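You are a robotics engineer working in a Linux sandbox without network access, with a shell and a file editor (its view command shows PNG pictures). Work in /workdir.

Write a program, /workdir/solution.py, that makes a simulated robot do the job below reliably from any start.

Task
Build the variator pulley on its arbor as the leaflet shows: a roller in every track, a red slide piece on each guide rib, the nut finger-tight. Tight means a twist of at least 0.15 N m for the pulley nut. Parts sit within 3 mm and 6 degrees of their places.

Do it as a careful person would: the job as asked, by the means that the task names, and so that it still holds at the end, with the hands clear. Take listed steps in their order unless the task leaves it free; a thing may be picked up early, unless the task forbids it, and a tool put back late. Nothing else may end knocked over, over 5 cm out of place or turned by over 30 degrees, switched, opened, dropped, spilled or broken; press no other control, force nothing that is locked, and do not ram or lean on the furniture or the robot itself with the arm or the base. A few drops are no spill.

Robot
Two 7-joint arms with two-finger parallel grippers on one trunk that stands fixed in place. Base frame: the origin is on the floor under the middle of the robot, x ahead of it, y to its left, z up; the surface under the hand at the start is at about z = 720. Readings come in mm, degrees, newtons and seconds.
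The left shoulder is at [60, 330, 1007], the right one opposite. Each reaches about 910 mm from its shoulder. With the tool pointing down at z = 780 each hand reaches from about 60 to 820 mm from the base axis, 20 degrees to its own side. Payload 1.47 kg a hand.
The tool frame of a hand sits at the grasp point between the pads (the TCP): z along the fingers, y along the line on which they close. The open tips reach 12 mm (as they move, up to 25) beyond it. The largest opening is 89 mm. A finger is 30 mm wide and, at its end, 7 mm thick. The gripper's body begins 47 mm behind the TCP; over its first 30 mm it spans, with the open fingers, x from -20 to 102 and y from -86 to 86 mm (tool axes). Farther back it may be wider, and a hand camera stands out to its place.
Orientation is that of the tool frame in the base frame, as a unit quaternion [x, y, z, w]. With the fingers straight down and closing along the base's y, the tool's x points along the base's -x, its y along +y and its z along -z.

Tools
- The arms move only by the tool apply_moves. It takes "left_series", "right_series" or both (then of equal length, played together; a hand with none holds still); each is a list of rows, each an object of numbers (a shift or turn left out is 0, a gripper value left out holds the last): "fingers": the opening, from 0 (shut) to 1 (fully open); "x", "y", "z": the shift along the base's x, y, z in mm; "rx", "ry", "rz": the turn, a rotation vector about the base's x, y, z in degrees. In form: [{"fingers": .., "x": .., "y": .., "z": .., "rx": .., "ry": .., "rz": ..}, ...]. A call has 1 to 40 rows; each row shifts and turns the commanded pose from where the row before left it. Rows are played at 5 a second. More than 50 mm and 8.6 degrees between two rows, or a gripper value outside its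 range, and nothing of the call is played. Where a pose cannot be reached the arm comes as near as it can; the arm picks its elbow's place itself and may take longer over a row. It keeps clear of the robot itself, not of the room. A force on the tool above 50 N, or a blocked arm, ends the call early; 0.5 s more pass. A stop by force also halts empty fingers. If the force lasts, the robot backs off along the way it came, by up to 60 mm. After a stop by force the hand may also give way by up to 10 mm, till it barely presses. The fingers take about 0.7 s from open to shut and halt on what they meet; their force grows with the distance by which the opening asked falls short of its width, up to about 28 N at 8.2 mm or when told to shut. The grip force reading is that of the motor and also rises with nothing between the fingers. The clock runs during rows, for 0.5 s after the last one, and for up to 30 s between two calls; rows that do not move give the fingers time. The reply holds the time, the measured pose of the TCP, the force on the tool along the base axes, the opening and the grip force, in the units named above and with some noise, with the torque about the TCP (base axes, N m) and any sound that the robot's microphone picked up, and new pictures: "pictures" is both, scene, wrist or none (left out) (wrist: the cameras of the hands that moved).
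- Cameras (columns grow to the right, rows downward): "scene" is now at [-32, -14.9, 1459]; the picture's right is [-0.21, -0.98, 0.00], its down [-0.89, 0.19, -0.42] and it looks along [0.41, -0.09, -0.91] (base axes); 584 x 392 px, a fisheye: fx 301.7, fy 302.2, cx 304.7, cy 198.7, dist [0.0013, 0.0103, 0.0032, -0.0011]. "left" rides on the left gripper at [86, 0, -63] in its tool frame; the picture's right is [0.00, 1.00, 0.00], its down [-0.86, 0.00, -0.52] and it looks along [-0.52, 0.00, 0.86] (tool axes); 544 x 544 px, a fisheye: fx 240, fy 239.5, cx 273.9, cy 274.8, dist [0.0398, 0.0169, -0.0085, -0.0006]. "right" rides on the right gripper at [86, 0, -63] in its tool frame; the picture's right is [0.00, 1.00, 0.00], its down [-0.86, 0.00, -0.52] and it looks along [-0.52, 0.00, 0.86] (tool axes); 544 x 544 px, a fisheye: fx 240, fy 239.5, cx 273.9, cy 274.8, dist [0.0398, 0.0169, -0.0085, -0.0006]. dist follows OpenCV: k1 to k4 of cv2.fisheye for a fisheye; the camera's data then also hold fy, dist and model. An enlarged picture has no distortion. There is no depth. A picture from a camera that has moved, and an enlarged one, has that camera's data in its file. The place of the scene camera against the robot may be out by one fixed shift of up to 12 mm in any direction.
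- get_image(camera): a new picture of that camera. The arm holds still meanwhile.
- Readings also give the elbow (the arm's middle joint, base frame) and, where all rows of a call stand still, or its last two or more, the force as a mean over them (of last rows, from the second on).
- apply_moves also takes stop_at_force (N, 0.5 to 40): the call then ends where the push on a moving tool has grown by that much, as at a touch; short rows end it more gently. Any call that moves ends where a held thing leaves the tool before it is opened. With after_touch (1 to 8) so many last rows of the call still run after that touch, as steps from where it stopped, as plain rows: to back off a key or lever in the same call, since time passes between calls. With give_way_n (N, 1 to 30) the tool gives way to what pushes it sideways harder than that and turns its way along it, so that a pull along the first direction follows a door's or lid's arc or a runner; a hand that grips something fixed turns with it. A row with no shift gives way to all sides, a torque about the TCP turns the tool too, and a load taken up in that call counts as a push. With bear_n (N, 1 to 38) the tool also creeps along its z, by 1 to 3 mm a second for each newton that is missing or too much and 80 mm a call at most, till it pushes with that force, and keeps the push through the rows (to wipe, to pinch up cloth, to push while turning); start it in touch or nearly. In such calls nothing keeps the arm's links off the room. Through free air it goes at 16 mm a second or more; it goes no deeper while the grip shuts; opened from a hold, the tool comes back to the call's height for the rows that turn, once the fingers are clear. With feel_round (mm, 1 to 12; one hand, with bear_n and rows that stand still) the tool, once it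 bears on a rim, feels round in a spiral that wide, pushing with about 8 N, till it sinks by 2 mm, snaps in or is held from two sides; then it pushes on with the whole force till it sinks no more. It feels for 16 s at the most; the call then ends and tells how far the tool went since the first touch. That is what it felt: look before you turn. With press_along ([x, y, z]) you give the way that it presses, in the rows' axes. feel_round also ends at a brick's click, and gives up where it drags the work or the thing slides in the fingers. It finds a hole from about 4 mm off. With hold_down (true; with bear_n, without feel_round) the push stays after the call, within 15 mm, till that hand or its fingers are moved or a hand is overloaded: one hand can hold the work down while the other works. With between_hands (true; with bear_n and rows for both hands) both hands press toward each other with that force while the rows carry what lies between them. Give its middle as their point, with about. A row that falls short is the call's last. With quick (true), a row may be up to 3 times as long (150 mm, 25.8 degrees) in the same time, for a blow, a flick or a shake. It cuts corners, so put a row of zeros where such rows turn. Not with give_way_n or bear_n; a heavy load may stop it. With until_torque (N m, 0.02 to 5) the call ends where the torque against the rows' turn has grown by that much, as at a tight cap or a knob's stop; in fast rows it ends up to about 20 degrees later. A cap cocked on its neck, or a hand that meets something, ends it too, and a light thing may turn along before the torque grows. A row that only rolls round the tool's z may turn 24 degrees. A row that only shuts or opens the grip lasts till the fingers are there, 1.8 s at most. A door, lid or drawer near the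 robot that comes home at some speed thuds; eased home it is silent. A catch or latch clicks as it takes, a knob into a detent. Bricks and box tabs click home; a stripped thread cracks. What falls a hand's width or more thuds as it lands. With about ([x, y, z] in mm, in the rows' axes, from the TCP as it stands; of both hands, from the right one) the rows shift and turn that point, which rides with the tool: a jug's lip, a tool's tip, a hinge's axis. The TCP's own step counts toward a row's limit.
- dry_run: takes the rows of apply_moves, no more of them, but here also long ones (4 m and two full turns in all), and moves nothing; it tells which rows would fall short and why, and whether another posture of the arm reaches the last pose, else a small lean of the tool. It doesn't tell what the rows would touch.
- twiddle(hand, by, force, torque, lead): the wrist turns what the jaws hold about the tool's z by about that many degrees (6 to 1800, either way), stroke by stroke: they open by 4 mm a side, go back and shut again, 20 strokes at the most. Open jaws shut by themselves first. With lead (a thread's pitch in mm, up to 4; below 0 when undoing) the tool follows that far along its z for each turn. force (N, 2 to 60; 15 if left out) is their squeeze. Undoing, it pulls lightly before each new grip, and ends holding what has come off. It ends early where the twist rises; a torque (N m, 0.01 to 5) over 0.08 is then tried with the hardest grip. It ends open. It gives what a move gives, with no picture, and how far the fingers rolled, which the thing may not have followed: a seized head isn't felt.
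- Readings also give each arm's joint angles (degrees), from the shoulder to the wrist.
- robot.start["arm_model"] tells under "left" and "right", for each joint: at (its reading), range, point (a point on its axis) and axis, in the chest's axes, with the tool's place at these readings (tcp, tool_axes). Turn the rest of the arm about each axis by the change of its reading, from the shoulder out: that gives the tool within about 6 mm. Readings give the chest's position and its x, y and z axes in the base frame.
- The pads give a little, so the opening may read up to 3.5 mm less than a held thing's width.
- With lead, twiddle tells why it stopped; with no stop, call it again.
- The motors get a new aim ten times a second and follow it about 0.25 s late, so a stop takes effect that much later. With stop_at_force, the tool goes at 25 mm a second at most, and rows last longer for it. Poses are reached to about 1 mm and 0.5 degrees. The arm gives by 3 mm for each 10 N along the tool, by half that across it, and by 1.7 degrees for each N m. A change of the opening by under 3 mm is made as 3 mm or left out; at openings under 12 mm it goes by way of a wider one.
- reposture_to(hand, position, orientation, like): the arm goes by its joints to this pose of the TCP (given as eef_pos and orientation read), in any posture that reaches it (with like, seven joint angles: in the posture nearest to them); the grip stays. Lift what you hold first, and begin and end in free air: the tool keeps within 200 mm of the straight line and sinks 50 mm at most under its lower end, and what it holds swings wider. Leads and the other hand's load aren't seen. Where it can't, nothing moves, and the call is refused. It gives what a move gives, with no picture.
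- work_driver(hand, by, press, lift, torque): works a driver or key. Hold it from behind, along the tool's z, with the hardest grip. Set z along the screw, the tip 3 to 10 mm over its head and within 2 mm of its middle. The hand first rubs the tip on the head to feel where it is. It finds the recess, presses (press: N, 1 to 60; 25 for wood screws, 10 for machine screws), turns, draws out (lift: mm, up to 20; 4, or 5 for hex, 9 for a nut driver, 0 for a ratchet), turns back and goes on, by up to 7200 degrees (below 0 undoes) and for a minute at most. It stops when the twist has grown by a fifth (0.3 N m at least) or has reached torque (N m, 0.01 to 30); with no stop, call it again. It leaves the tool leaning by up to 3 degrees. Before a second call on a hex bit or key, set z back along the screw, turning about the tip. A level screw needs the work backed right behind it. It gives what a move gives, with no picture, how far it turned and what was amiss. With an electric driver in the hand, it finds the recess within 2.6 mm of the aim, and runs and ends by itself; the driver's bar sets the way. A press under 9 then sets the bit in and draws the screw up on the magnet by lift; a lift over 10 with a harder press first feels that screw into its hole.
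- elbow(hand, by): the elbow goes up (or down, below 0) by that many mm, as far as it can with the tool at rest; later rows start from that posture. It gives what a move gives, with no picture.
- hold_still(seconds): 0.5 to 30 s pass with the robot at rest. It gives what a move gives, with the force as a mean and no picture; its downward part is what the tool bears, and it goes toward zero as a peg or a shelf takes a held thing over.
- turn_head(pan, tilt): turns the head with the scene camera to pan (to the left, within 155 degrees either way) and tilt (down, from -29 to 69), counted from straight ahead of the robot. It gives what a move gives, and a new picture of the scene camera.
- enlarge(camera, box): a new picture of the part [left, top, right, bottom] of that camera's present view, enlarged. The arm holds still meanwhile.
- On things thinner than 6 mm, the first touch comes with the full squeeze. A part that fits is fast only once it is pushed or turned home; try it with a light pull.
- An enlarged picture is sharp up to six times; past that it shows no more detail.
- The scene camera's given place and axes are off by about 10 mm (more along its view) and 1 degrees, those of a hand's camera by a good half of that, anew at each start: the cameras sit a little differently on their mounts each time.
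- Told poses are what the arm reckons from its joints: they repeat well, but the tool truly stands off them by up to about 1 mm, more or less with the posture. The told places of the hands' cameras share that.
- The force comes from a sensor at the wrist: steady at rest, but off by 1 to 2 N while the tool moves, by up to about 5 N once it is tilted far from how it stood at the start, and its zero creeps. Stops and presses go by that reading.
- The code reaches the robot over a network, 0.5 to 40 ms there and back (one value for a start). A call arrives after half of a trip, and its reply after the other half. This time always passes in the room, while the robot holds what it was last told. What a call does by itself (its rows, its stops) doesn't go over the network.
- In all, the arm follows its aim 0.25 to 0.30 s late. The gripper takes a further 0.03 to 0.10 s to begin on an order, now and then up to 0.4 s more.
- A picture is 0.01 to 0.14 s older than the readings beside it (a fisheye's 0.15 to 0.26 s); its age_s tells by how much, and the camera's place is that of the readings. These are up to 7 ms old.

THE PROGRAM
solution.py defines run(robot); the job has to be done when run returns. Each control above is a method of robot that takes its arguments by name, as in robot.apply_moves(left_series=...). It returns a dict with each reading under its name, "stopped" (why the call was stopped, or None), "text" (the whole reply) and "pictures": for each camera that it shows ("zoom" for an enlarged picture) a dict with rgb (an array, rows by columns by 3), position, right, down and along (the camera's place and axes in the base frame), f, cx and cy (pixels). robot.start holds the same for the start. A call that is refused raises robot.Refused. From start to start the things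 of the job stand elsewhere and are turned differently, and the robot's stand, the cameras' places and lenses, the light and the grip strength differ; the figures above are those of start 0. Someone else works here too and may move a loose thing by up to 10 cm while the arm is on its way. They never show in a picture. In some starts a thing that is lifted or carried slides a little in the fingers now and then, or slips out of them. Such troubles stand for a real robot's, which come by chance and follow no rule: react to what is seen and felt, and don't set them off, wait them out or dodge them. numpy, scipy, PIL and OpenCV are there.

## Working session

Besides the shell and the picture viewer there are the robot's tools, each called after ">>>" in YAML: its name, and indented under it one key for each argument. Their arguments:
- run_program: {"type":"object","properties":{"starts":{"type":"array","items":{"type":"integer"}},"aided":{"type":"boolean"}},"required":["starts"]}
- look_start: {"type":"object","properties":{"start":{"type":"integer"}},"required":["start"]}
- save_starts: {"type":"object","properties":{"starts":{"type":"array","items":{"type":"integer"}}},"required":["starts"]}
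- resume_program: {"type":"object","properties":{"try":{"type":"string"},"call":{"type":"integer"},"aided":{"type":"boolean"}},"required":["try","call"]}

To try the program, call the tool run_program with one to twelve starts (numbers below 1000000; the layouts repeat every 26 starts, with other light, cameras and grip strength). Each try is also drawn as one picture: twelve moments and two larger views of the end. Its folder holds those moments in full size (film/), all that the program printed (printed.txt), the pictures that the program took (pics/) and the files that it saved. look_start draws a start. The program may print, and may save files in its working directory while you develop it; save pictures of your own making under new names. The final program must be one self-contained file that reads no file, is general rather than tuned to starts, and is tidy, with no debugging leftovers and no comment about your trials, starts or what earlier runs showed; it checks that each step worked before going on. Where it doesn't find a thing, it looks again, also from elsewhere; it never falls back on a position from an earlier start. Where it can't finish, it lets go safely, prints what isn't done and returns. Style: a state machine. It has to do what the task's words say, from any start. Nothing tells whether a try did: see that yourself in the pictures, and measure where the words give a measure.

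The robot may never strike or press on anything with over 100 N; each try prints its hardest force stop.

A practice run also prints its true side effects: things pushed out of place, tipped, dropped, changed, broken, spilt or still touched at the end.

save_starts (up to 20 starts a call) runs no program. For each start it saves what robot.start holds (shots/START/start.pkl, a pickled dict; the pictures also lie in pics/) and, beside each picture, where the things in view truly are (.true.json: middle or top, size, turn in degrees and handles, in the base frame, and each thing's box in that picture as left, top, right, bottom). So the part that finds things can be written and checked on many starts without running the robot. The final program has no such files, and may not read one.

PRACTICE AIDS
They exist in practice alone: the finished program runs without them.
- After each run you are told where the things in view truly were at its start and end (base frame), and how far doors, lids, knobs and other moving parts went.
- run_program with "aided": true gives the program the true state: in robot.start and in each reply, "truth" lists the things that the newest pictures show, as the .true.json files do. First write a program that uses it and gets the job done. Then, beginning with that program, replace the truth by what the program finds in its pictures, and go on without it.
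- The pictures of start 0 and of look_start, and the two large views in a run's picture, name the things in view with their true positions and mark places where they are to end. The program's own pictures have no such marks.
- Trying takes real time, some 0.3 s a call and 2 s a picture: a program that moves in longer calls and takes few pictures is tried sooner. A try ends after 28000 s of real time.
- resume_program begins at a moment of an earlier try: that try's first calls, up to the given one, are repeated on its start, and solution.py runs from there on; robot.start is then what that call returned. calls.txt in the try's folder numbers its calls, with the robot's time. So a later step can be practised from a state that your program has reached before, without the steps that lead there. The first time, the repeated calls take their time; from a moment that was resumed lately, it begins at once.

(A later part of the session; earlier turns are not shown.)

```bash
cd /workdir && wc -l dev/src/* && dev/sm 036 | head -120
```

```text
   137 dev/src/00_head.py
   105 dev/src/10_mesh.py
   178 dev/src/15_parts.py
   190 dev/src/20_view.py
    64 dev/src/25_hand.py
   150 dev/src/27_find.py
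    51 dev/src/28_relief.py
   259 dev/src/30_arm.py
   220 dev/src/35_bench.py
   256 dev/src/40_plan.py
   463 dev/src/50_job.py
     6 dev/src/60_run.py
  2079 total
036_start212 RECOVER steel sleeve 1 call 1051 clock 2701.8 real 4390
    196 seat 1 plan: no steel sleeve is to be found
    644 seat 1 plan: no steel sleeve is to be found
036_start213 WITHDRAW None call 963 clock 1771.1 real 2932
    150 seat 2 FUMBLE [-13.  45.  -0.]
    150 seat 2 aim: the fingers stand 0.0 mm apart instead of 31.15
    248 seat 4 FUMBLE [-1. -5. -0.]
    248 seat 4 aim: the fingers stand 0.0 mm apart instead of 13
    394 seat 7 FUMBLE [  8. -10.   0.]
    394 seat 7 aim: the fingers stand 0.0 mm apart instead of 13
    614 seat 10 FUMBLE [ 1. -3. -0.]
    614 seat 10 aim: the fingers stand 0.0 mm apart instead of 13
    785 seat 13 FUMBLE [  5. -12.  -0.]
    785 seat 13 aim: the fingers stand 0.0 mm apart instead of 26
    843 seat 14 FUMBLE [-1. -5.  0.]
    843 seat 14 aim: the fingers stand 0.0 mm apart instead of 19.1
036_start214 RECOVER washer 13 call 1495 clock 2452.1 real 3364
    79 seat 0 FUMBLE [ 15. -31.  -0.]
    79 seat 0 aim: the fingers stand 0.0 mm apart instead of 26
    134 seat 1 pick: the fingers stand 0.0 mm apart instead of 20
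    303 seat 2 FUMBLE [-4. 22. -0.]
    303 seat 2 aim: the fingers stand 0.0 mm apart instead of 31.15
    316 seat 2 plan: no sliding pulley is to be found
    664 seat 4 FUMBLE [ -4. -14.   0.]
    664 seat 4 aim: the fingers stand 0.0 mm apart instead of 13
    685 seat 4 pick: the fingers stand 0.0 mm apart instead of 16.5
    699 seat 4 pick: the fingers stand 0.0 mm apart instead of 15.0
    713 seat 4 pick: the fingers stand 0.0 mm apart instead of 15.0
    734 seat 4 pick: the fingers stand 0.0 mm apart instead of 15.0
    748 seat 4 pick: the fingers stand 0.0 mm apart instead of 15.0
    897 seat 7 FUMBLE [-12.  -7.   0.]
    897 seat 7 aim: the fingers stand 0.0 mm apart instead of 13
    1240 seat 13 FUMBLE [ 1. -3.  0.]
    1240 seat 13 aim: the fingers stand 0.0 mm apart instead of 26
    1395 seat 13 nudge: there is no way to get at the washer
    1410 seat 13 nudge: there is no way to get at the washer
    1425 seat 13 nudge: there is no way to get at the washer
    1440 seat 13 nudge: there is no way to get at the washer
    1455 seat 13 nudge: there is no way to get at the washer
    1470 seat 13 nudge: there is no way to get at the washer
    1485 seat 13 nudge: there is no way to get at the washer
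036_start215 WITHDRAW None call 719 clock 1249.6 real 1944
    174 seat 4 pick: the fingers stand 0.0 mm apart instead of 13
    194 seat 4 pick: the fingers stand 11.5 mm apart instead of 13
    444 seat 10 FUMBLE [-6. -5.  0.]
    444 seat 10 aim: the fingers stand 0.0 mm apart instead of 13
    615 seat 13 FUMBLE [ 1. -5.  0.]
    615 seat 13 aim: the fingers stand 0.0 mm apart instead of 26
036_start216 RECOVER nut 14 call 1610 clock 4300.2 real 6596
    409 seat 9 check: the slide piece is 1.8 mm and 31 degrees off its place
    467 seat 10 set_down:  (right hand): the held thing left the tool
    493 seat 10 FUMBLE [-22. -26.  -0.]
    493 seat 10 aim: the fingers stand 0.0 mm apart instead of 13
    863 seat 13 FUMBLE [  3. -13.  -0.]
    863 seat 13 aim: the fingers stand 0.0 mm apart instead of 26
    884 seat 13 pick: the fingers stand 0.0 mm apart instead of 26
    956 seat 14 FUMBLE [ -0. -15.   0.]
    956 seat 14 aim: the fingers stand 0.0 mm apart instead of 19.1
    969 seat 14 plan: no nut is to be found
    1351 seat 14 plan: no nut is to be found
036_start217 WITHDRAW None call 792 clock 1440.0 real 2446
    0 seat 0 prepare: the right camera does not show its fingers clearly
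    381 seat 10 FUMBLE [-16. -18.   0.]
    381 seat 10 aim: the fingers stand 0.0 mm apart instead of 13
    622 seat 13 FUMBLE [ 11. -27.  -0.]
    622 seat 13 aim: the fingers stand 0.0 mm apart instead of 26
    679 seat 14 FUMBLE [ -6. -17.   0.]
    679 seat 14 aim: the fingers stand 0.0 mm apart instead of 19.1
036_start218 WITHDRAW None call 780 clock 1432.6 real 2557
    237 seat 4 FUMBLE [-1. -2. -0.]
    237 seat 4 aim: the fingers stand 0.0 mm apart instead of 13
    506 seat 10 FUMBLE [ -4. -13.  -0.]
    506 seat 10 aim: the fingers stand 0.0 mm apart instead of 13
    673 seat 14 FUMBLE [ -5. -24.  -0.]
    673 seat 14 aim: the fingers stand 0.0 mm apart instead of 19.1
036_start219 WITHDRAW washer 13 call 1331 clock 2334.4 real 3430
    127 seat 2 FUMBLE [-4. 17. -0.]
    127 seat 2 aim: the fingers stand 0.0 mm apart instead of 31.15
    226 seat 4 FUMBLE [ -3. -19.  -0.]
    226 seat 4 aim: the fingers stand 0.0 mm apart instead of 13
    247 seat 4 pick: the fingers stand 0.0 mm apart instead of 15.0
    486 seat 10 FUMBLE [ -2. -21.  -0.]
    486 seat 10 aim: the fingers stand 0.0 mm apart instead of 13
    513 seat 10 set_down:  (left hand): the held thing left the tool
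    731 seat 13 FUMBLE [ 1. -1. -0.]
    731 seat 13 aim: the fingers stand 0.0 mm apart instead of 26
    756 seat 13 nudge: there is no way to get at the washer
    781 seat 13 nudge: there is no way to get at the washer
    836 seat 13 nudge: no washer is to be found
    1134 seat 13 nudge: no washer is to be found
036_start220 WITHDRAW None call 943 clock 1738.3 real 2895
    116 seat 1 FUMBLE [-14. -11.  -0.]
    116 seat 1 aim: the fingers stand 0.0 mm apart instead of 20
    180 seat 2 FUMBLE [-3. 12.  0.]
    180 seat 2 aim: stopped in row 4 (right hand): the held thing left the tool
    250 seat 4 FUMBLE [ -3. -25.   0.]
    250 seat 4 aim: the fingers stand 0.0 mm apart instead of 13
    271 seat 4 pick: the fingers stand 0.0 mm apart instead of 15.0
    399 seat 7 FUMBLE [-0. -2.  0.]
    399 seat 7 aim: the fingers stand 0.0 mm apart instead of 13
    475 seat 7 pick: the fingers stand 0.0 mm apart instead of 13.5
    812 seat 13 FUMBLE [  8. -27.  -0.]
    812 seat 13 aim: the fingers stand 0.0 mm apart instead of 26
    870 seat 14 FUMBLE [-15. -26.  -0.]
    870 seat 14 aim: the fingers stand 0.0 mm apart instead of 19.1
036_start221 WITHDRAW None call 800 clock 1514.7 real 2631
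    94 seat 1 pick: the fingers stand 0.0 mm apart instead of 20
    218 seat 4 FUMBLE [  1. -12.   0.]
    218 seat 4 aim: the fingers stand 0.0 mm apart instead of 13
    233 seat 4 pick: the fingers stand 0.0 mm apart instead of 15.0
    247 seat 4 pick: the fingers stand 0.0 mm apart instead of 13.5
    533 seat 11 aim:  (left hand): the held thing left the tool
    638 seat 13 FUMBLE [  9. -19.   0.]
    638 seat 13 aim: the fingers stand 0.0 mm apart instead of 26
    695 seat 14 FUMBLE [  9. -28.  -0.]
    695 seat 14 aim: the fingers stand 0.0 mm apart instead of 19.1
036_start222 WITHDRAW None call 917 clock 1619.3 real 2587
    242 seat 4 pick: the fingers stand 0.0 mm apart instead of 13
    406 seat 7 FUMBLE [-22.   8.   0.]
    406 seat 7 aim: the fingers stand 0.0 mm apart instead of 13
```

```bash
cd /workdir/dev/src && cat 00_head.py 27_find.py 28_relief.py
```

```text
"""Builds the variator pulley on its arbor.

Lengths are in mm, angles in degrees, forces in N. A pose is a 4 x 4 matrix in the base frame.
"""
import copy
import itertools
import math
from dataclasses import dataclass
from enum import Enum, auto
from functools import lru_cache, reduce

import cv2
import numpy as np
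from scipy.spatial.transform import Rotation

X, Y, Z = np.eye(3)


# ---------------------------------------------------------------- poses

def unit(v):
    v = np.asarray(v, float)
    return v / np.maximum(np.linalg.norm(v, axis=-1, keepdims=True), 1e-12)


def shift(*offset):
    pose = np.eye(4)
    pose[:3, 3] = offset if len(offset) == 3 else offset[0]
    return pose


def turn(vector):
    """The pose that turns about the origin by a rotation vector."""
    pose = np.eye(4)
    pose[:3, :3] = cv2.Rodrigues(np.radians(np.asarray(vector, float)))[0]
    return pose


def turn_about(point, vector):
    return shift(point) @ turn(vector) @ shift(-np.asarray(point, float))


def turned(poses, vectors, points):
    """Poses, each turned about a point by a rotation vector."""
    turns = Rotation.from_rotvec(vectors.reshape(-1, 3), degrees=True).as_matrix().reshape(*vectors.shape, 3)
    poses = poses.copy()
    poses[..., :3, 3] -= points
    poses[..., :3, :] = turns @ poses[..., :3, :]
    poses[..., :3, 3] += points
    return poses


def turn_onto(a, b):
    """The shortest rotation vector that takes direction a to direction b."""
    axis = np.cross(a, b)
    return unit(axis) * math.degrees(math.atan2(np.linalg.norm(axis), np.dot(a, b)))


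def rotation_vector(pose):
    return Rotation.from_matrix(pose[:3, :3]).as_rotvec(degrees=True)


def inverse(pose):
    back = np.eye(4)
    back[:3, :3] = pose[:3, :3].T
    back[:3, 3] = -pose[:3, :3].T @ pose[:3, 3]
    return back


def place(pose, points):
    return np.asarray(points, float) @ pose[:3, :3].T + pose[:3, 3]


def origin(pose):
    return pose[..., :3, 3].copy()


def raised(pose, height):
    return shift(0, 0, height) @ pose


def at(pose, point):
    """The same orientation at another point."""
    moved = pose.copy()
    moved[:3, 3] = point
    return moved


def distance(a, b):
    return float(np.linalg.norm(origin(a) - origin(b)))


def apart(a, b):
    """The distance between points as seen from above."""
    return np.linalg.norm(np.subtract(a, b)[..., :2], axis=-1)


def off_ray(points, eye, target):
    """How far points lie off the line of sight from the eye to a target."""
    return np.linalg.norm(np.cross(points - target, unit(target - eye)), axis=-1)


def angle(a, b):
    return math.degrees(math.atan2(np.linalg.norm(np.cross(a, b)), np.dot(a, b)))


def azimuth(v):
    return math.degrees(math.atan2(v[1], v[0]))


def heading(degrees):
    return np.array([math.cos(math.radians(degrees)), math.sin(math.radians(degrees)), 0.0])


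def wrap(degrees, period=360.0):
    return (degrees + period / 2) % period - period / 2


def lattice(*axes):
    """All points with their coordinates out of the given lists."""
    return np.stack(np.meshgrid(*axes, indexing="ij"), -1).reshape(-1, len(axes)).astype(float)


def spread(limit, step):
    """Values a step apart from -limit to limit."""
    count = int(limit / step + 1e-9)
    return np.arange(-count, count + 1) * step


def tool_pose(point, spin, lean=(0.0, 0.0, 0.0)):
    """A tool pointing down with its camera towards the azimuth spin, then leaned by a rotation vector."""
    return shift(point) @ turn(lean) @ turn(spin * Z) @ turn(180 * X)


def spin_and_lean(pose):
    lean = turn_onto(-Z, pose[:3, 2])
    return azimuth((turn(-lean) @ pose)[:3, 0]), lean
# ---------------------------------------------------------------- finding things

def tints(rgb):
    """Redness, blueness and brightness on a log scale."""
    level = np.log(cv2.GaussianBlur(rgb, (0, 0), 1.0).astype(np.float32) + 12)
    return np.stack([level[..., 0] - level[..., 1], level[..., 2] - level[..., 1], level[..., 1]], -1)


def grey_of(views):
    """The redness and blueness that a camera gives the concrete of the bench."""
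    values = np.concatenate([tints(view.rgb)[::4, ::4].reshape(-1, 3) for view in views])
    values = values[(values[:, 2] > np.median(values[:, 2])) & (values[:, 2] < 5.45), :2]
    grey = np.array([0.05, -0.07])
    for radius in (0.2, 0.12, 0.08, 0.08):
        near = np.linalg.norm(values - grey, axis=1) < radius
        grey = np.median(values[near], 0) if near.any() else grey
    return grey


def colour_masks(view):
    if "masks" not in view.cache:
        red, blue, bright = np.moveaxis(tints(view.rgb) - [*view.grey, 0], -1, 0)
        neutral = (np.abs(red) < 0.15) & (np.abs(blue) < 0.16)
        view.cache["masks"] = {
            "blue": (blue > 0.36) & (blue + 0.8 * red > 0.12),
            "teal": (red < -0.18) & (blue > 0.05) & (blue + 0.8 * red < 0.08),
            "red": (red > 0.5) & (red + blue > 0.3),
            "orange": (red > 0.24) & (blue < -0.12) & (np.abs(red + blue - 0.08) < 0.18),
            "brass": (blue < -0.42) & (blue + 2.4 * red < -0.12),
            "wood": (blue - red < -0.19) & (red > 0.04) & (red < 0.3) & (blue > -0.45),
            "black": neutral & (bright < np.percentile(bright, 70) - 0.42),
            "steel": neutral}
    return view.cache["masks"]


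def blank(view, thing):
    """Takes a thing out of the view's mask of its colour."""
    masks, outline = colour_masks(view), view.project(place(thing.pose, 1.12 * thing.kind.shape.corners))
    masks[thing.kind.colour] = cv2.fillConvexPoly(np.uint8(masks[thing.kind.colour]), cv2.convexHull(np.int32(outline)), 0) > 0


def plan_view(view, image, centre, radius):
    """An image of the view redrawn as seen from above on the level of the centre, and the place of each new pixel."""
    side = spread(radius, 1)
    points = (lattice(side, side, [0]) + centre).reshape(len(side), len(side), 3)
    return sample(np.float32(image), view.project(points)), points


def disc_mean(image, radius):
    disc = cv2.getStructuringElement(cv2.MORPH_ELLIPSE, (2 * radius + 1,) * 2).astype(np.float32)
    return cv2.GaussianBlur(cv2.filter2D(image, -1, disc / disc.sum()), (0, 0), radius / 5)


def knots(view, scale):
    """How much sharp edges of all directions gather at each pixel, away from what is coloured."""
    masks = colour_masks(view)
    coloured = np.uint8(masks["blue"] | masks["red"] | masks["brass"] | masks["teal"])
    plain = 1 - cv2.dilate(coloured, np.ones((round(5 * scale) + 2,) * 2))
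    clear, doubled = view.crests()
    even, *lopsided = (cv2.GaussianBlur(clear ** 2 * plain * w, (0, 0), 7 * scale) for w in (1, np.cos(doubled), np.sin(doubled)))
    return (even - np.hypot(*lopsided)) * scale * np.minimum(2 * cv2.GaussianBlur(np.float32(masks["steel"]), (0, 0), 5 * scale), 1)


def spots(kind, views, centre, radius, faintest=1.0):
    """Where about, near a point, the views show something like the kind: (point, likeness) pairs, the likeliest first.

    One view in four may miss it. A single view cannot tell the height, so the usual one is taken.
    """
    height, size, least = kind.blob
    levels = [TABLE + height] if len(views) < 2 or kind.level else TABLE + np.arange(2, 115, 4)
    plans = []
    for view in views:
        image = knots(view, view.scale(centre)) if kind.colour == "steel" else colour_masks(view)[kind.colour]
        layers = [plan_view(view, image, (*centre[:2], z), radius + size) for z in levels]
        plans.append([plan if kind.colour == "steel" else disc_mean(plan, size) for plan, _ in layers])
    plans = np.sort(np.maximum(plans, 0), 0)[len(views) // 4:]
    likeness = np.prod(plans, 0).ravel() ** (1 / len(plans)) / least
    points, found = np.reshape([points for _, points in layers], (-1, 3)), []
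    left = np.nonzero(likeness > faintest)[0]
    while len(left) and len(found) < 12:
        best = left[likeness[left].argmax()]
        found.append((points[best], float(likeness[best])))
        for view in views:
            left = left[off_ray(points[left], origin(view.pose), points[best]) > 1.2 * kind.shape.radius]
    return [(point, value) for point, value in found if apart(point, centre) < radius]


def colour_share(kind, pose, views, screens):
    """How much of what would be seen of a thing shows its colour. Steel is so plain that what is hidden counts against it."""
    hits = [0.5] * 10
    for view in views:
        points = place(pose, kind.shape.specks(place(inverse(pose), origin(view.pose))))
        column, row = view.project(points[in_sight(points, view, screens)]).round().astype(int).T
        hits += [*colour_masks(view)[kind.colour][row, column]] + [0] * (len(points) - len(row)) * (kind.colour == "steel")
    return float(np.mean(hits))


def match(kind, pose, views, screens, *limits):
    """Fits a thing to the views from a pose. Returns it with a score for both its edges and its colour."""
    pose, score = fit(kind.shape, pose, views, screens, *limits)
    if kind is not PULLEY:
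        score *= min(0.3 + 1.6 * colour_share(kind, pose, views, screens), 1 if kind.colour == "steel" else 1.5)
    return Thing(kind, pose, score)


def best_of(things):
    return max(things, key=lambda thing: thing.score)


def locate(kind, point, views, screens=(), rests=()):
    """The best match for a thing whose middle is within some mm of a point."""
    shape = kind.shape
    reach = max(1.5, shape.radius / 22)
    if kind.level:
        point, loose = np.r_[point[:2], TABLE + shape.middle[2]], (15, 15, 2, 0.3, 0.3, 20)
        wide = lattice(spread(8 * reach, reach), spread(8 * reach, reach), [0])
    else:
        ray, loose = turn(turn_onto(Z, sum(origin(view.pose) - point for view in views))), (5, 5, 5, 20, 20, 20)
        side = spread(15, 1.85) if kind.colour == "steel" else spread((6 if kind.big else 4) * reach, reach)
        wide = place(ray, lattice(side, side, spread(8 * reach, 2 * reach)))

    def best_fit(poses, offsets, count):
        found = search(shape, poses, offsets, views, screens, reach)[:count]
        return best_of(match(kind, pose, views, screens, 1.2 * reach, loose) for _, pose in found)

    thing = best_fit([shift(point) @ rest @ shift(-shape.middle) for rest in rests or kind.rests], wide, 3)
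    if kind.twists:
        return best_of([thing, best_fit([thing.pose @ twist for twist in kind.twists], lattice(*[spread(1, 1)] * 3), 4)])
    return thing


def label_behind(pose, views):
    """Whether the label of the arbor's base lies towards the pose's y."""
    lead = 0.0
    for view in views:
        points = lattice(spread(30, 3), [-62, -58, -54, 54, 58, 62], [11.5])
        points = points[~ARBOR.shape.hides(place(inverse(pose), origin(view.pose)), points)]
        teal = sample(np.float32(colour_masks(view)["teal"]), view.project(place(pose, points))[None])[0]
        lead += ((0.5 - teal) * np.sign(points[:, 1])).sum()
    return lead > 0


def pose_in_hand(kind, expected, view):
    """The pose of a held part in the tool frame, and the quality of that fit. The pads hold it in their plane."""
    view = copy.copy(view)
    view.pose, view.tool = inverse(view.tool) @ view.pose, np.eye(4)
    loose = (2, 0.3, 2, 6, 15, 20 if kind.big else 6)
    swings = [turn_about(origin(expected), a * Y) @ expected for a in spread(32, 8)]
    guesses = [expected, search(kind.shape, swings, lattice(spread(8, 0.8), [0], spread(8, 0.8)), [view], reach=0.8)[0][1]]
    return max((fit(kind.shape, guess, [view], reach=1.5, loose=loose) for guess in guesses), key=lambda pair: pair[1])
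# ---------------------------------------------------------------- keeping clear

class Relief:
    """The bench and what stands on it, as heights over a grid of 1 mm."""

    CORNER, SIZE = np.array([100, -800]), (1100, 1600)

    def __init__(self, solids):
        self.heights, self.widened = np.full(self.SIZE, TABLE, np.float32), {}
        faces = np.concatenate([np.empty((0, 3, 3)), *[place(pose, shape.faces) for shape, pose in solids]])
        tops = faces[..., 2].max(1)
        corners = ((faces[..., :2] - self.CORNER)[..., ::-1] * 8).round().astype(np.int32)
        for i in np.argsort(tops):
            cv2.fillConvexPoly(self.heights, corners[i], max(float(tops[i]), TABLE), shift=3)

    def under(self, x, y, margin=0):
        """The greatest heights within a margin of places."""
        if margin not in self.widened:
            side = 2 * margin + 1
            self.widened[margin] = cv2.dilate(self.heights, cv2.getStructuringElement(cv2.MORPH_ELLIPSE, (side, side)))
        row, column = (np.clip(v + np.float32(0.5 - corner), 0, size - 1).astype(np.int32)
                       for v, corner, size in zip((x, y), self.CORNER, self.SIZE))
        return self.widened[margin][row, column]

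    def depths(self, points):
        """How deep points lie under the relief."""
        return np.maximum(self.under(points[..., 0], points[..., 1]) - points[..., 2], 0)

    def first_touch(self, eye, point):
        """Where a small thing that is seen towards a point would lie: there, or on something higher before it."""
        ray = np.linspace(point + (eye - point) * 80 / (eye[2] - point[2]), point, 60)
        touches = ray[:, 2] < np.minimum(self.under(ray[:, 0], ray[:, 1]) + 4, TABLE + SHAFT_TOP)
        return ray[touches.argmax() if touches.any() else -1]

    def gaps(self, poses, points, margin):
        """For each pose, the least height over the relief of points in its frame."""
        points, gaps = np.float32(np.c_[points, np.ones(len(points))]).T, np.empty(len(poses))
        for first in range(0, len(poses), 500):
            x, y, z = (np.float32(poses[first:first + 500])[:, k] @ points for k in range(3))
            gaps[first:first + 500] = (z - self.under(x, y, margin)).min(1)
        return gaps

    def hand_gaps(self, poses, opening, margin=1, least=-5.0):
        """For each tool pose, how far the hand could sink. Gaps under the least are only rough."""
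        poses = np.asarray(poses)
        gaps = np.full(len(poses), np.inf)
        for coarse in (5, 1):
            fingers, rest = hand_points(round(opening), coarse)
            open_ = gaps >= least
            gaps[open_] = np.minimum(self.gaps(poses[open_], fingers, margin), self.gaps(poses[open_], rest, margin + 4) - 4)
        return gaps
```

```bash
cd /workdir/dev/src && cat 35_bench.py; cd /workdir; dev/lg 036_start212 60 260 | cut -c1-220 | head -70
```

```text
# ---------------------------------------------------------------- what is known of the bench

LIKELY, SURE, CERTAIN = 0.22, 0.3, 0.42


@dataclass(eq=False)
class Lead:
    """A place where something of a colour was glimpsed."""

    colour: str
    point: np.ndarray
    likeness: float


class Bench:
    """The loose things as they were last seen, the leads on others, and the seats that are filled.

    berth is the extra room that is left to the surroundings.
    """

    def __init__(self):
        self.things, self.leads, self.built = [], [], []
        self.pulley_on_arbor, self.berth = None, 0

    def one(self, kind):
        return next((thing for thing in self.things if thing.kind is kind), None)

    def seat_pose(self, seat):
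        arbor, pulley = self.one(ARBOR).pose, self.pulley_on_arbor
        if seat.kind is PULLEY and pulley is not None:
            return arbor @ pulley
        if seat.kind is PLATE:
            pulley = at(turn(azimuth(pulley[:, 0]) * Z), (origin(PULLEY_SEAT.pose) + origin(pulley)) / 2)
        return (arbor @ pulley if seat.carrier is PULLEY else arbor) @ seat.pose

    def fitted(self):
        return [Thing(seat.kind, self.seat_pose(seat)) for seat in self.built if self.one(ARBOR)]

    def relief(self, without=None):
        solids = [(thing.kind.shape, thing.pose) for thing in self.things + self.fitted() if thing is not without]
        board = self.one(ROLLER_BOARD)
        return Relief(solids + [(SURROUNDINGS, board.pose @ shift(self.berth * (Y + Z - X)))] if board else solids)

    def screens(self, kind):
        """What may hide some of a thing of this kind."""
        return [(thing.kind.shape, thing.pose) for thing in [t for t in self.things if t.kind.big] + self.fitted()
                if thing.kind is not kind]

    def free_spot(self, relief):
        """A bare place in front of the boards that both arms reach."""
        points = place(self.one(ROLLER_BOARD).pose, lattice(np.arange(-260, -150, 15), spread(500, 15), [0]))
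        points = points[np.argsort(apart(points, (470, 0, 0)))]
        room = cv2.distanceTransform(np.uint8(relief.heights <= TABLE), cv2.DIST_L2, 3)
        room = room[tuple(np.clip(points[:, :2] - relief.CORNER, 0, np.subtract(relief.SIZE, 1)).astype(int).T)]
        for lead in self.leads:
            room = np.minimum(room, apart(points, lead.point))
        return np.r_[points[np.argmax(np.minimum(room, 90) - 0.25 * apart(points, (470, 0, 0))), :2], TABLE]

    def targets(self, thing, seat, relief):
        """Where a part may be let go, the best first: whether that is its seat, the poses, and how far it may fall.

        On the bench it goes the right way up or else as it lies; a nut that is upside down goes on its side.
        """
        kind = thing.kind
        if seat:
            yield True, np.concatenate([kind.alike(self.seat_pose(seat) @ shift(offset)) for offset in seat.offsets]), seat.fall
        righted = turn(90 * Y * (kind is ROLLER or kind is NUT and thing.pose[2, 2] < -0.7))
        spot = self.free_spot(relief)
        for lying in (righted, at(thing.pose, 0)):
            on_spot = shift(spot - Z * place(lying, kind.shape.corners)[:, 2].min())
            turns = spins(max(12 // kind.folds, 1), 360 / kind.folds) if abs(lying[2, 2]) > 0.9 else spins(7)
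            yield False, np.concatenate([kind.alike(on_spot @ spin @ lying) for spin in turns]), 12 if kind is NUT else 0.5

    def overlook_fitted(self, views):
        for view, thing in itertools.product(views, self.fitted()):
            if thing.kind in (ROLLER, SLIDE):
                blank(view, thing)

    def note_leads(self, view, kinds, centre, radius):
        """Notes what a view shows of things that are not known yet."""
        relief = self.relief()
        self.overlook_fitted([view])
        for kind in {kind.colour: kind for kind in kinds}.values():
            for spot, likeness in spots(kind, [view], centre, radius):
                point = spot if kind.level else relief.first_touch(origin(view.pose), spot)
                known = [lead.point for lead in self.leads if lead.colour == kind.colour]
                known += [thing.middle for thing in self.things if thing.kind.colour == kind.colour]
                if not self.explained(kind, spot, view) and all(apart(point, other) > 1.2 * kind.shape.radius for other in known):
                    self.leads.append(Lead(kind.colour, point, likeness))

    def promise(self, lead):
        """How worth following a lead is: the things of the job lie on or near the boards and the arbor."""
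        away = min((apart(lead.point, thing.middle) for thing in self.things if thing.kind.level), default=0)
        return math.log(lead.likeness) - max(away - 130, 0) / 150

    def explained(self, kind, point, view):
        """Whether what a view shows at a point belongs to the surroundings or, if it is steel, to a known thing."""
        eye, board = origin(view.pose), self.one(ROLLER_BOARD)
        if board and SURROUNDINGS.hides(place(inverse(board.pose), eye), place(inverse(board.pose), [point]))[0]:
            return True
        owners = [thing for thing in self.things + self.fitted() if kind.colour == "steel" and thing.kind.colour != "wood"]
        return any(off_ray(thing.middle, eye, point) < (1.1 - 0.5 * thing.kind.level) * thing.kind.shape.radius for thing in owners)

    def nooks(self):
        """Points on and around the assembly, where a dropped part is easily overlooked."""
        arbor = self.one(ARBOR)
        return list(place(arbor.pose, [*lattice([-48, 48], [-50, 50], [25]), 70 * Z])) if arbor else []

    def on_assembly(self, point):
        return self.pulley_on_arbor is not None and self.one(ARBOR) is not None and apart(point, self.one(ARBOR).middle) < 50

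    def in_arbor(self, thing):
        """Whether a part would lie within the arbor, whose steel looks much like it."""
        arbor, room = self.one(ARBOR), (40, 40, 46) if thing.kind is PULLEY else (65, 70, 14.5)
        return thing.kind in (PULLEY, SLEEVE, NUT) and arbor and (np.abs(place(inverse(arbor.pose), thing.middle)) < room).all()

    def study(self, views, kind, centre, thorough=False):
        """Replaces what was known around a point by what close views of it show. Returns the best score for the kind.

        A thorough study also tries the spots that a known thing would explain.
        """
        radius = 40 + 0.3 * kind.shape.radius
        kinds = [other for other in BIG_THINGS if other.colour == kind.colour] if kind.big else SMALL_PARTS
        colours = {other.colour: other for other in kinds}
        former = [thing for thing in self.things if thing.kind in kinds and apart(thing.middle, centre) < radius - 8]
        self.things = [thing for thing in self.things if thing not in former]
        self.leads = [lead for lead in self.leads if lead.colour not in colours or apart(lead.point, centre) > radius - 14]
        if len(views) < 2:
            return 0.0
        relief = self.relief()
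        self.overlook_fitted(views)
        found = [match(thing.kind, thing.pose, views, self.screens(thing.kind)) for thing in former if not thing.kind.level]
        for colour, example in colours.items():
            sought = colour == kind.colour
            hits = spots(example, views, centre, radius)
            if sought and not hits:
                hits = spots(example, views, centre, radius, 0.25)[:1] * (colour != "steel") + [(centre.copy(), 0)]
            hits = sorted(((self.explained(example, point, views[0]), point) for point, _ in hits), key=lambda hit: hit[0])
            for explained, point in hits[:3]:
                point[2] = max(min(point[2], relief.under(*point[:2], 8) + 14), TABLE + example.blob[0])
                if not explained:
                    found += [locate(other, point, views, self.screens(other)) for other in kinds if other.colour == colour]
                elif thorough and sought:
                    found.append(locate(kind, point, views, self.screens(kind)))
            if sought and not kind.big and not any(thing.kind.colour == colour and thing.score > CERTAIN for thing in found):
                found.append(locate(kind, hits[0][1], views, self.screens(kind), kind.tumbles))
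        boards = Relief([(thing.kind.shape, thing.pose) for thing in self.things if thing.kind.colour == "wood"])
        for thing in sorted(found, key=lambda thing: -thing.score):
            if thing.kind is ARBOR and label_behind(thing.pose, views):
                thing.pose = thing.pose @ turn(180 * Z)
            floor = boards.under(*thing.middle[:2])
            best = max(other.score for other in found if other.kind.colour == thing.kind.colour)
            if thing.score > max(SURE, CERTAIN * best) and thing.middle[2] > floor - 5 and not self.in_arbor(thing):
                if thing.kind is WASHER and thing.middle[2] < floor + 3.5 and abs(thing.pose[2, 2]) > 0.998:
                    thing.pose = shift(*thing.middle[:2], max(thing.middle[2], floor + 1.1))
                self.admit(thing)
        return max((thing.score for thing in found if thing.kind.colour == kind.colour and thing.near(centre)), default=0.0)

    def admit(self, new):
        """Takes a thing as known, and as the first of its kind, unless another one is in its place."""
        for thing in self.things + self.fitted():
            room = 0.8 * new.kind.shape.radius if thing.kind.colour == new.kind.colour else 6 * (not thing.kind.big and not new.kind.big)
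            if np.linalg.norm(new.middle - thing.middle) < room:
                return
        self.things.insert(0, new)
        self.leads = [lead for lead in self.leads
                      if lead.colour != new.kind.colour or apart(lead.point, new.middle) > 1.3 * new.kind.shape.radius]

    def track_assembly(self, views):
        """Refits the arbor and the pulley on it. Returns whether they are where they were thought to be."""
        arbor = self.one(ARBOR)
        level = at(turn(azimuth(arbor.pose[:, 0]) * Z), origin(arbor.pose))
        pose, score = fit(ARBOR.shape, level, views, self.screens(ARBOR), 4.0, (5, 5, 1, 0.3, 0.3, 5), 700)
        if score < (LIKELY + SURE) / 2:
            return False
        arbor.pose = pose
        if self.pulley_on_arbor is not None:
            screens, pulley = self.screens(PULLEY), pose @ self.pulley_on_arbor
            turned = search(PULLEY.shape, [pulley @ turn(a * Z) for a in spread(56, 2)], np.zeros((1, 3)), views[:1], screens)[0][1]
            pulley, score = max((fit(PULLEY.shape, guess, views, screens, 2.0, (2, 2, 1, 1, 1, 5), 700)
                                 for guess in (pulley, turned)), key=lambda pair: pair[1])
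            if score > CERTAIN:
                self.pulley_on_arbor = inverse(pose) @ pulley
        return True

    def sight(self, seat, views):
        """The best match for a part at or near its seat."""
        kind, screens = seat.kind, self.screens(seat.kind)
        expected = Thing(kind, self.seat_pose(seat))
        thing = best_of(match(kind, expected.pose @ shift(share * seat.offsets[0]), views, screens) for share in (0, 1))
        return thing if thing.score > CERTAIN else best_of([thing, locate(kind, expected.middle, views, screens)])

    def misfit(self, seat, pose):
        """How far a pose is off a seat, in mm and in degrees."""
        expected = self.seat_pose(seat)
        pose = min(seat.kind.alike(pose), key=lambda other: np.abs(other - expected).sum())
        turned = np.linalg.norm(rotation_vector(inverse(pose) @ expected))
        return distance(pose, expected), turned if seat.kind in (SLIDE, PULLEY) else angle(pose[:3, 2], expected[:3, 2])

    def upright_on_shaft(self, pose):
        """The pose set true on the shaft, at its own height and turn."""
        arbor = self.one(ARBOR).pose
        return at(turn(azimuth(pose[:, 0]) * Z), place(arbor, place(inverse(arbor), origin(pose)) * Z))

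    def sits(self, seat, thing):
        """The lean of a small round part is hard to measure, and its guide leaves it little once it is home."""
        return np.less(self.misfit(seat, thing.pose), (2.5, 13 if seat.kind.folds == ROUND else 6)).all()

    def book(self, seat, thing):
        self.built.append(seat)
        self.things = [other for other in self.things if other is not thing]
        if seat.kind is PULLEY:
            self.pulley_on_arbor = inverse(self.one(ARBOR).pose) @ thing.pose

    def audit(self, views):
        """Strikes off the rollers and slide pieces that have left their seats since they were fitted."""
        for seat in [seat for seat in self.built if not seat.on_shaft]:
            if colour_share(seat.kind, self.seat_pose(seat), views, self.screens(seat.kind)) < 0.3:
                self.built.remove(seat)
                self.leads.append(Lead(seat.kind.colour, origin(self.seat_pose(seat)), np.inf))
 v20 v21 v22 v23 v24 v25 v26 v27 v28 v29 v30 v31 v32 v33 v34 v35 v36 v37 v38 v39 v40 v41
locate pulley board [652. 355. 728.] [627.4 359.7 719.5] tilt 0.1 yaw -32.5 score 0.28 v42 v43
locate pulley board [653. 352. 728.] [623.5 362.8 718.4] tilt 0.3 yaw -32.4 score 0.32 v44 v45
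locate arbor [643. 134. 731.] [642.3 135.5 720.8] tilt 0.2 yaw 85.4 score 0.43 v46 v47 v48 v49
== PLAN washer 0 call 159 clock 226.6 v50 v51
locate washer [729. -48. 738.] [729.0 -49.2 732.2] tilt 1.5 yaw -0.2 score 0.44
plan right washer w 26 seat pick [728.2 -53.7 757.2] spin 80 lean 12@80 put [639.5 131.8 791.3] spin 53 lean 12@53 part in tool [ 0. 0. 21.63] v52 v53
locate washer [727. -47. 734.] [726.1 -48.1 736.2] tilt 0.8 yaw -2.6 score 0.73
plan right washer w 26 seat pick [725.8 -48.8 756.9] spin 70 lean 12@70 put [641.6 134.8 791.4] spin 43 lean 12@43 part in tool [-3.5 0. 20.43]
== PICK washer 0 call 173 clock 250.4
== AIM washer 0 call 179 clock 263.9 v54
track arbor [645.9 135.5 720.0] tilt 0.1 yaw -93.3 d[-0.28 3.65 -0.75] r[0.1 0.1 1.3] score 0.60 v55
in hand washer d [0.06 0.16 0.22] r [-0.2 -0.45 0.63] score 0.67
track arbor [646.0 135.3 719.6] tilt 0.1 yaw -93.2 d[0.21 0.04 -0.41] r[0.0 -0.0 0.0] score 0.54
put True [644.8 134.6 790.3] spin 41 lean 12@41
== INSERT washer 0 call 183 clock 267.6
== CHECK washer 0 call 189 clock 280.7 v56 v57
track arbor [645.8 135.4 720.0] tilt 0.1 yaw -93.2 d[-0.04 -0.21 0.38] r[0.0 -0.1 -0.0] score 0.66
sight washer [645.6 135.9 762.0] tilt 0.7 yaw -93.4 d[-0.46 -0.13 -0.00] r[0.3 -0.6 -0.1] score 1.06
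== PLAN steel sleeve 1 call 196 clock 287.3 v58 v59 v60 v61 v62 v63 v64 v65 v66 v67
locate nut [ 725. -193. 732.] [726.0 -194.4 726.5] tilt 36.7 yaw 78.9 score 0.67
locate nut [ 707. -192. 732.] [726.0 -194.4 726.5] tilt 36.7 yaw 15.6 score 0.67
locate nut [ 738. -181. 732.] [726.0 -194.4 726.5] tilt 36.7 yaw 78.9 score 0.67 v68 v69
locate steel sleeve [459. -85. 734.] [471.7 -88.5 731.7] tilt 90.7 yaw 75.4 score 0.36
locate steel sleeve [485. -94. 734.] [471.6 -88.6 731.5] tilt 89.6 yaw 77.9 score 0.36 v70 v71 v72 v73
locate nut [579. 392. 734.] [588.9 395.4 720.6] tilt 98.9 yaw -7.3 score 0.27 v74 v75 v76
```

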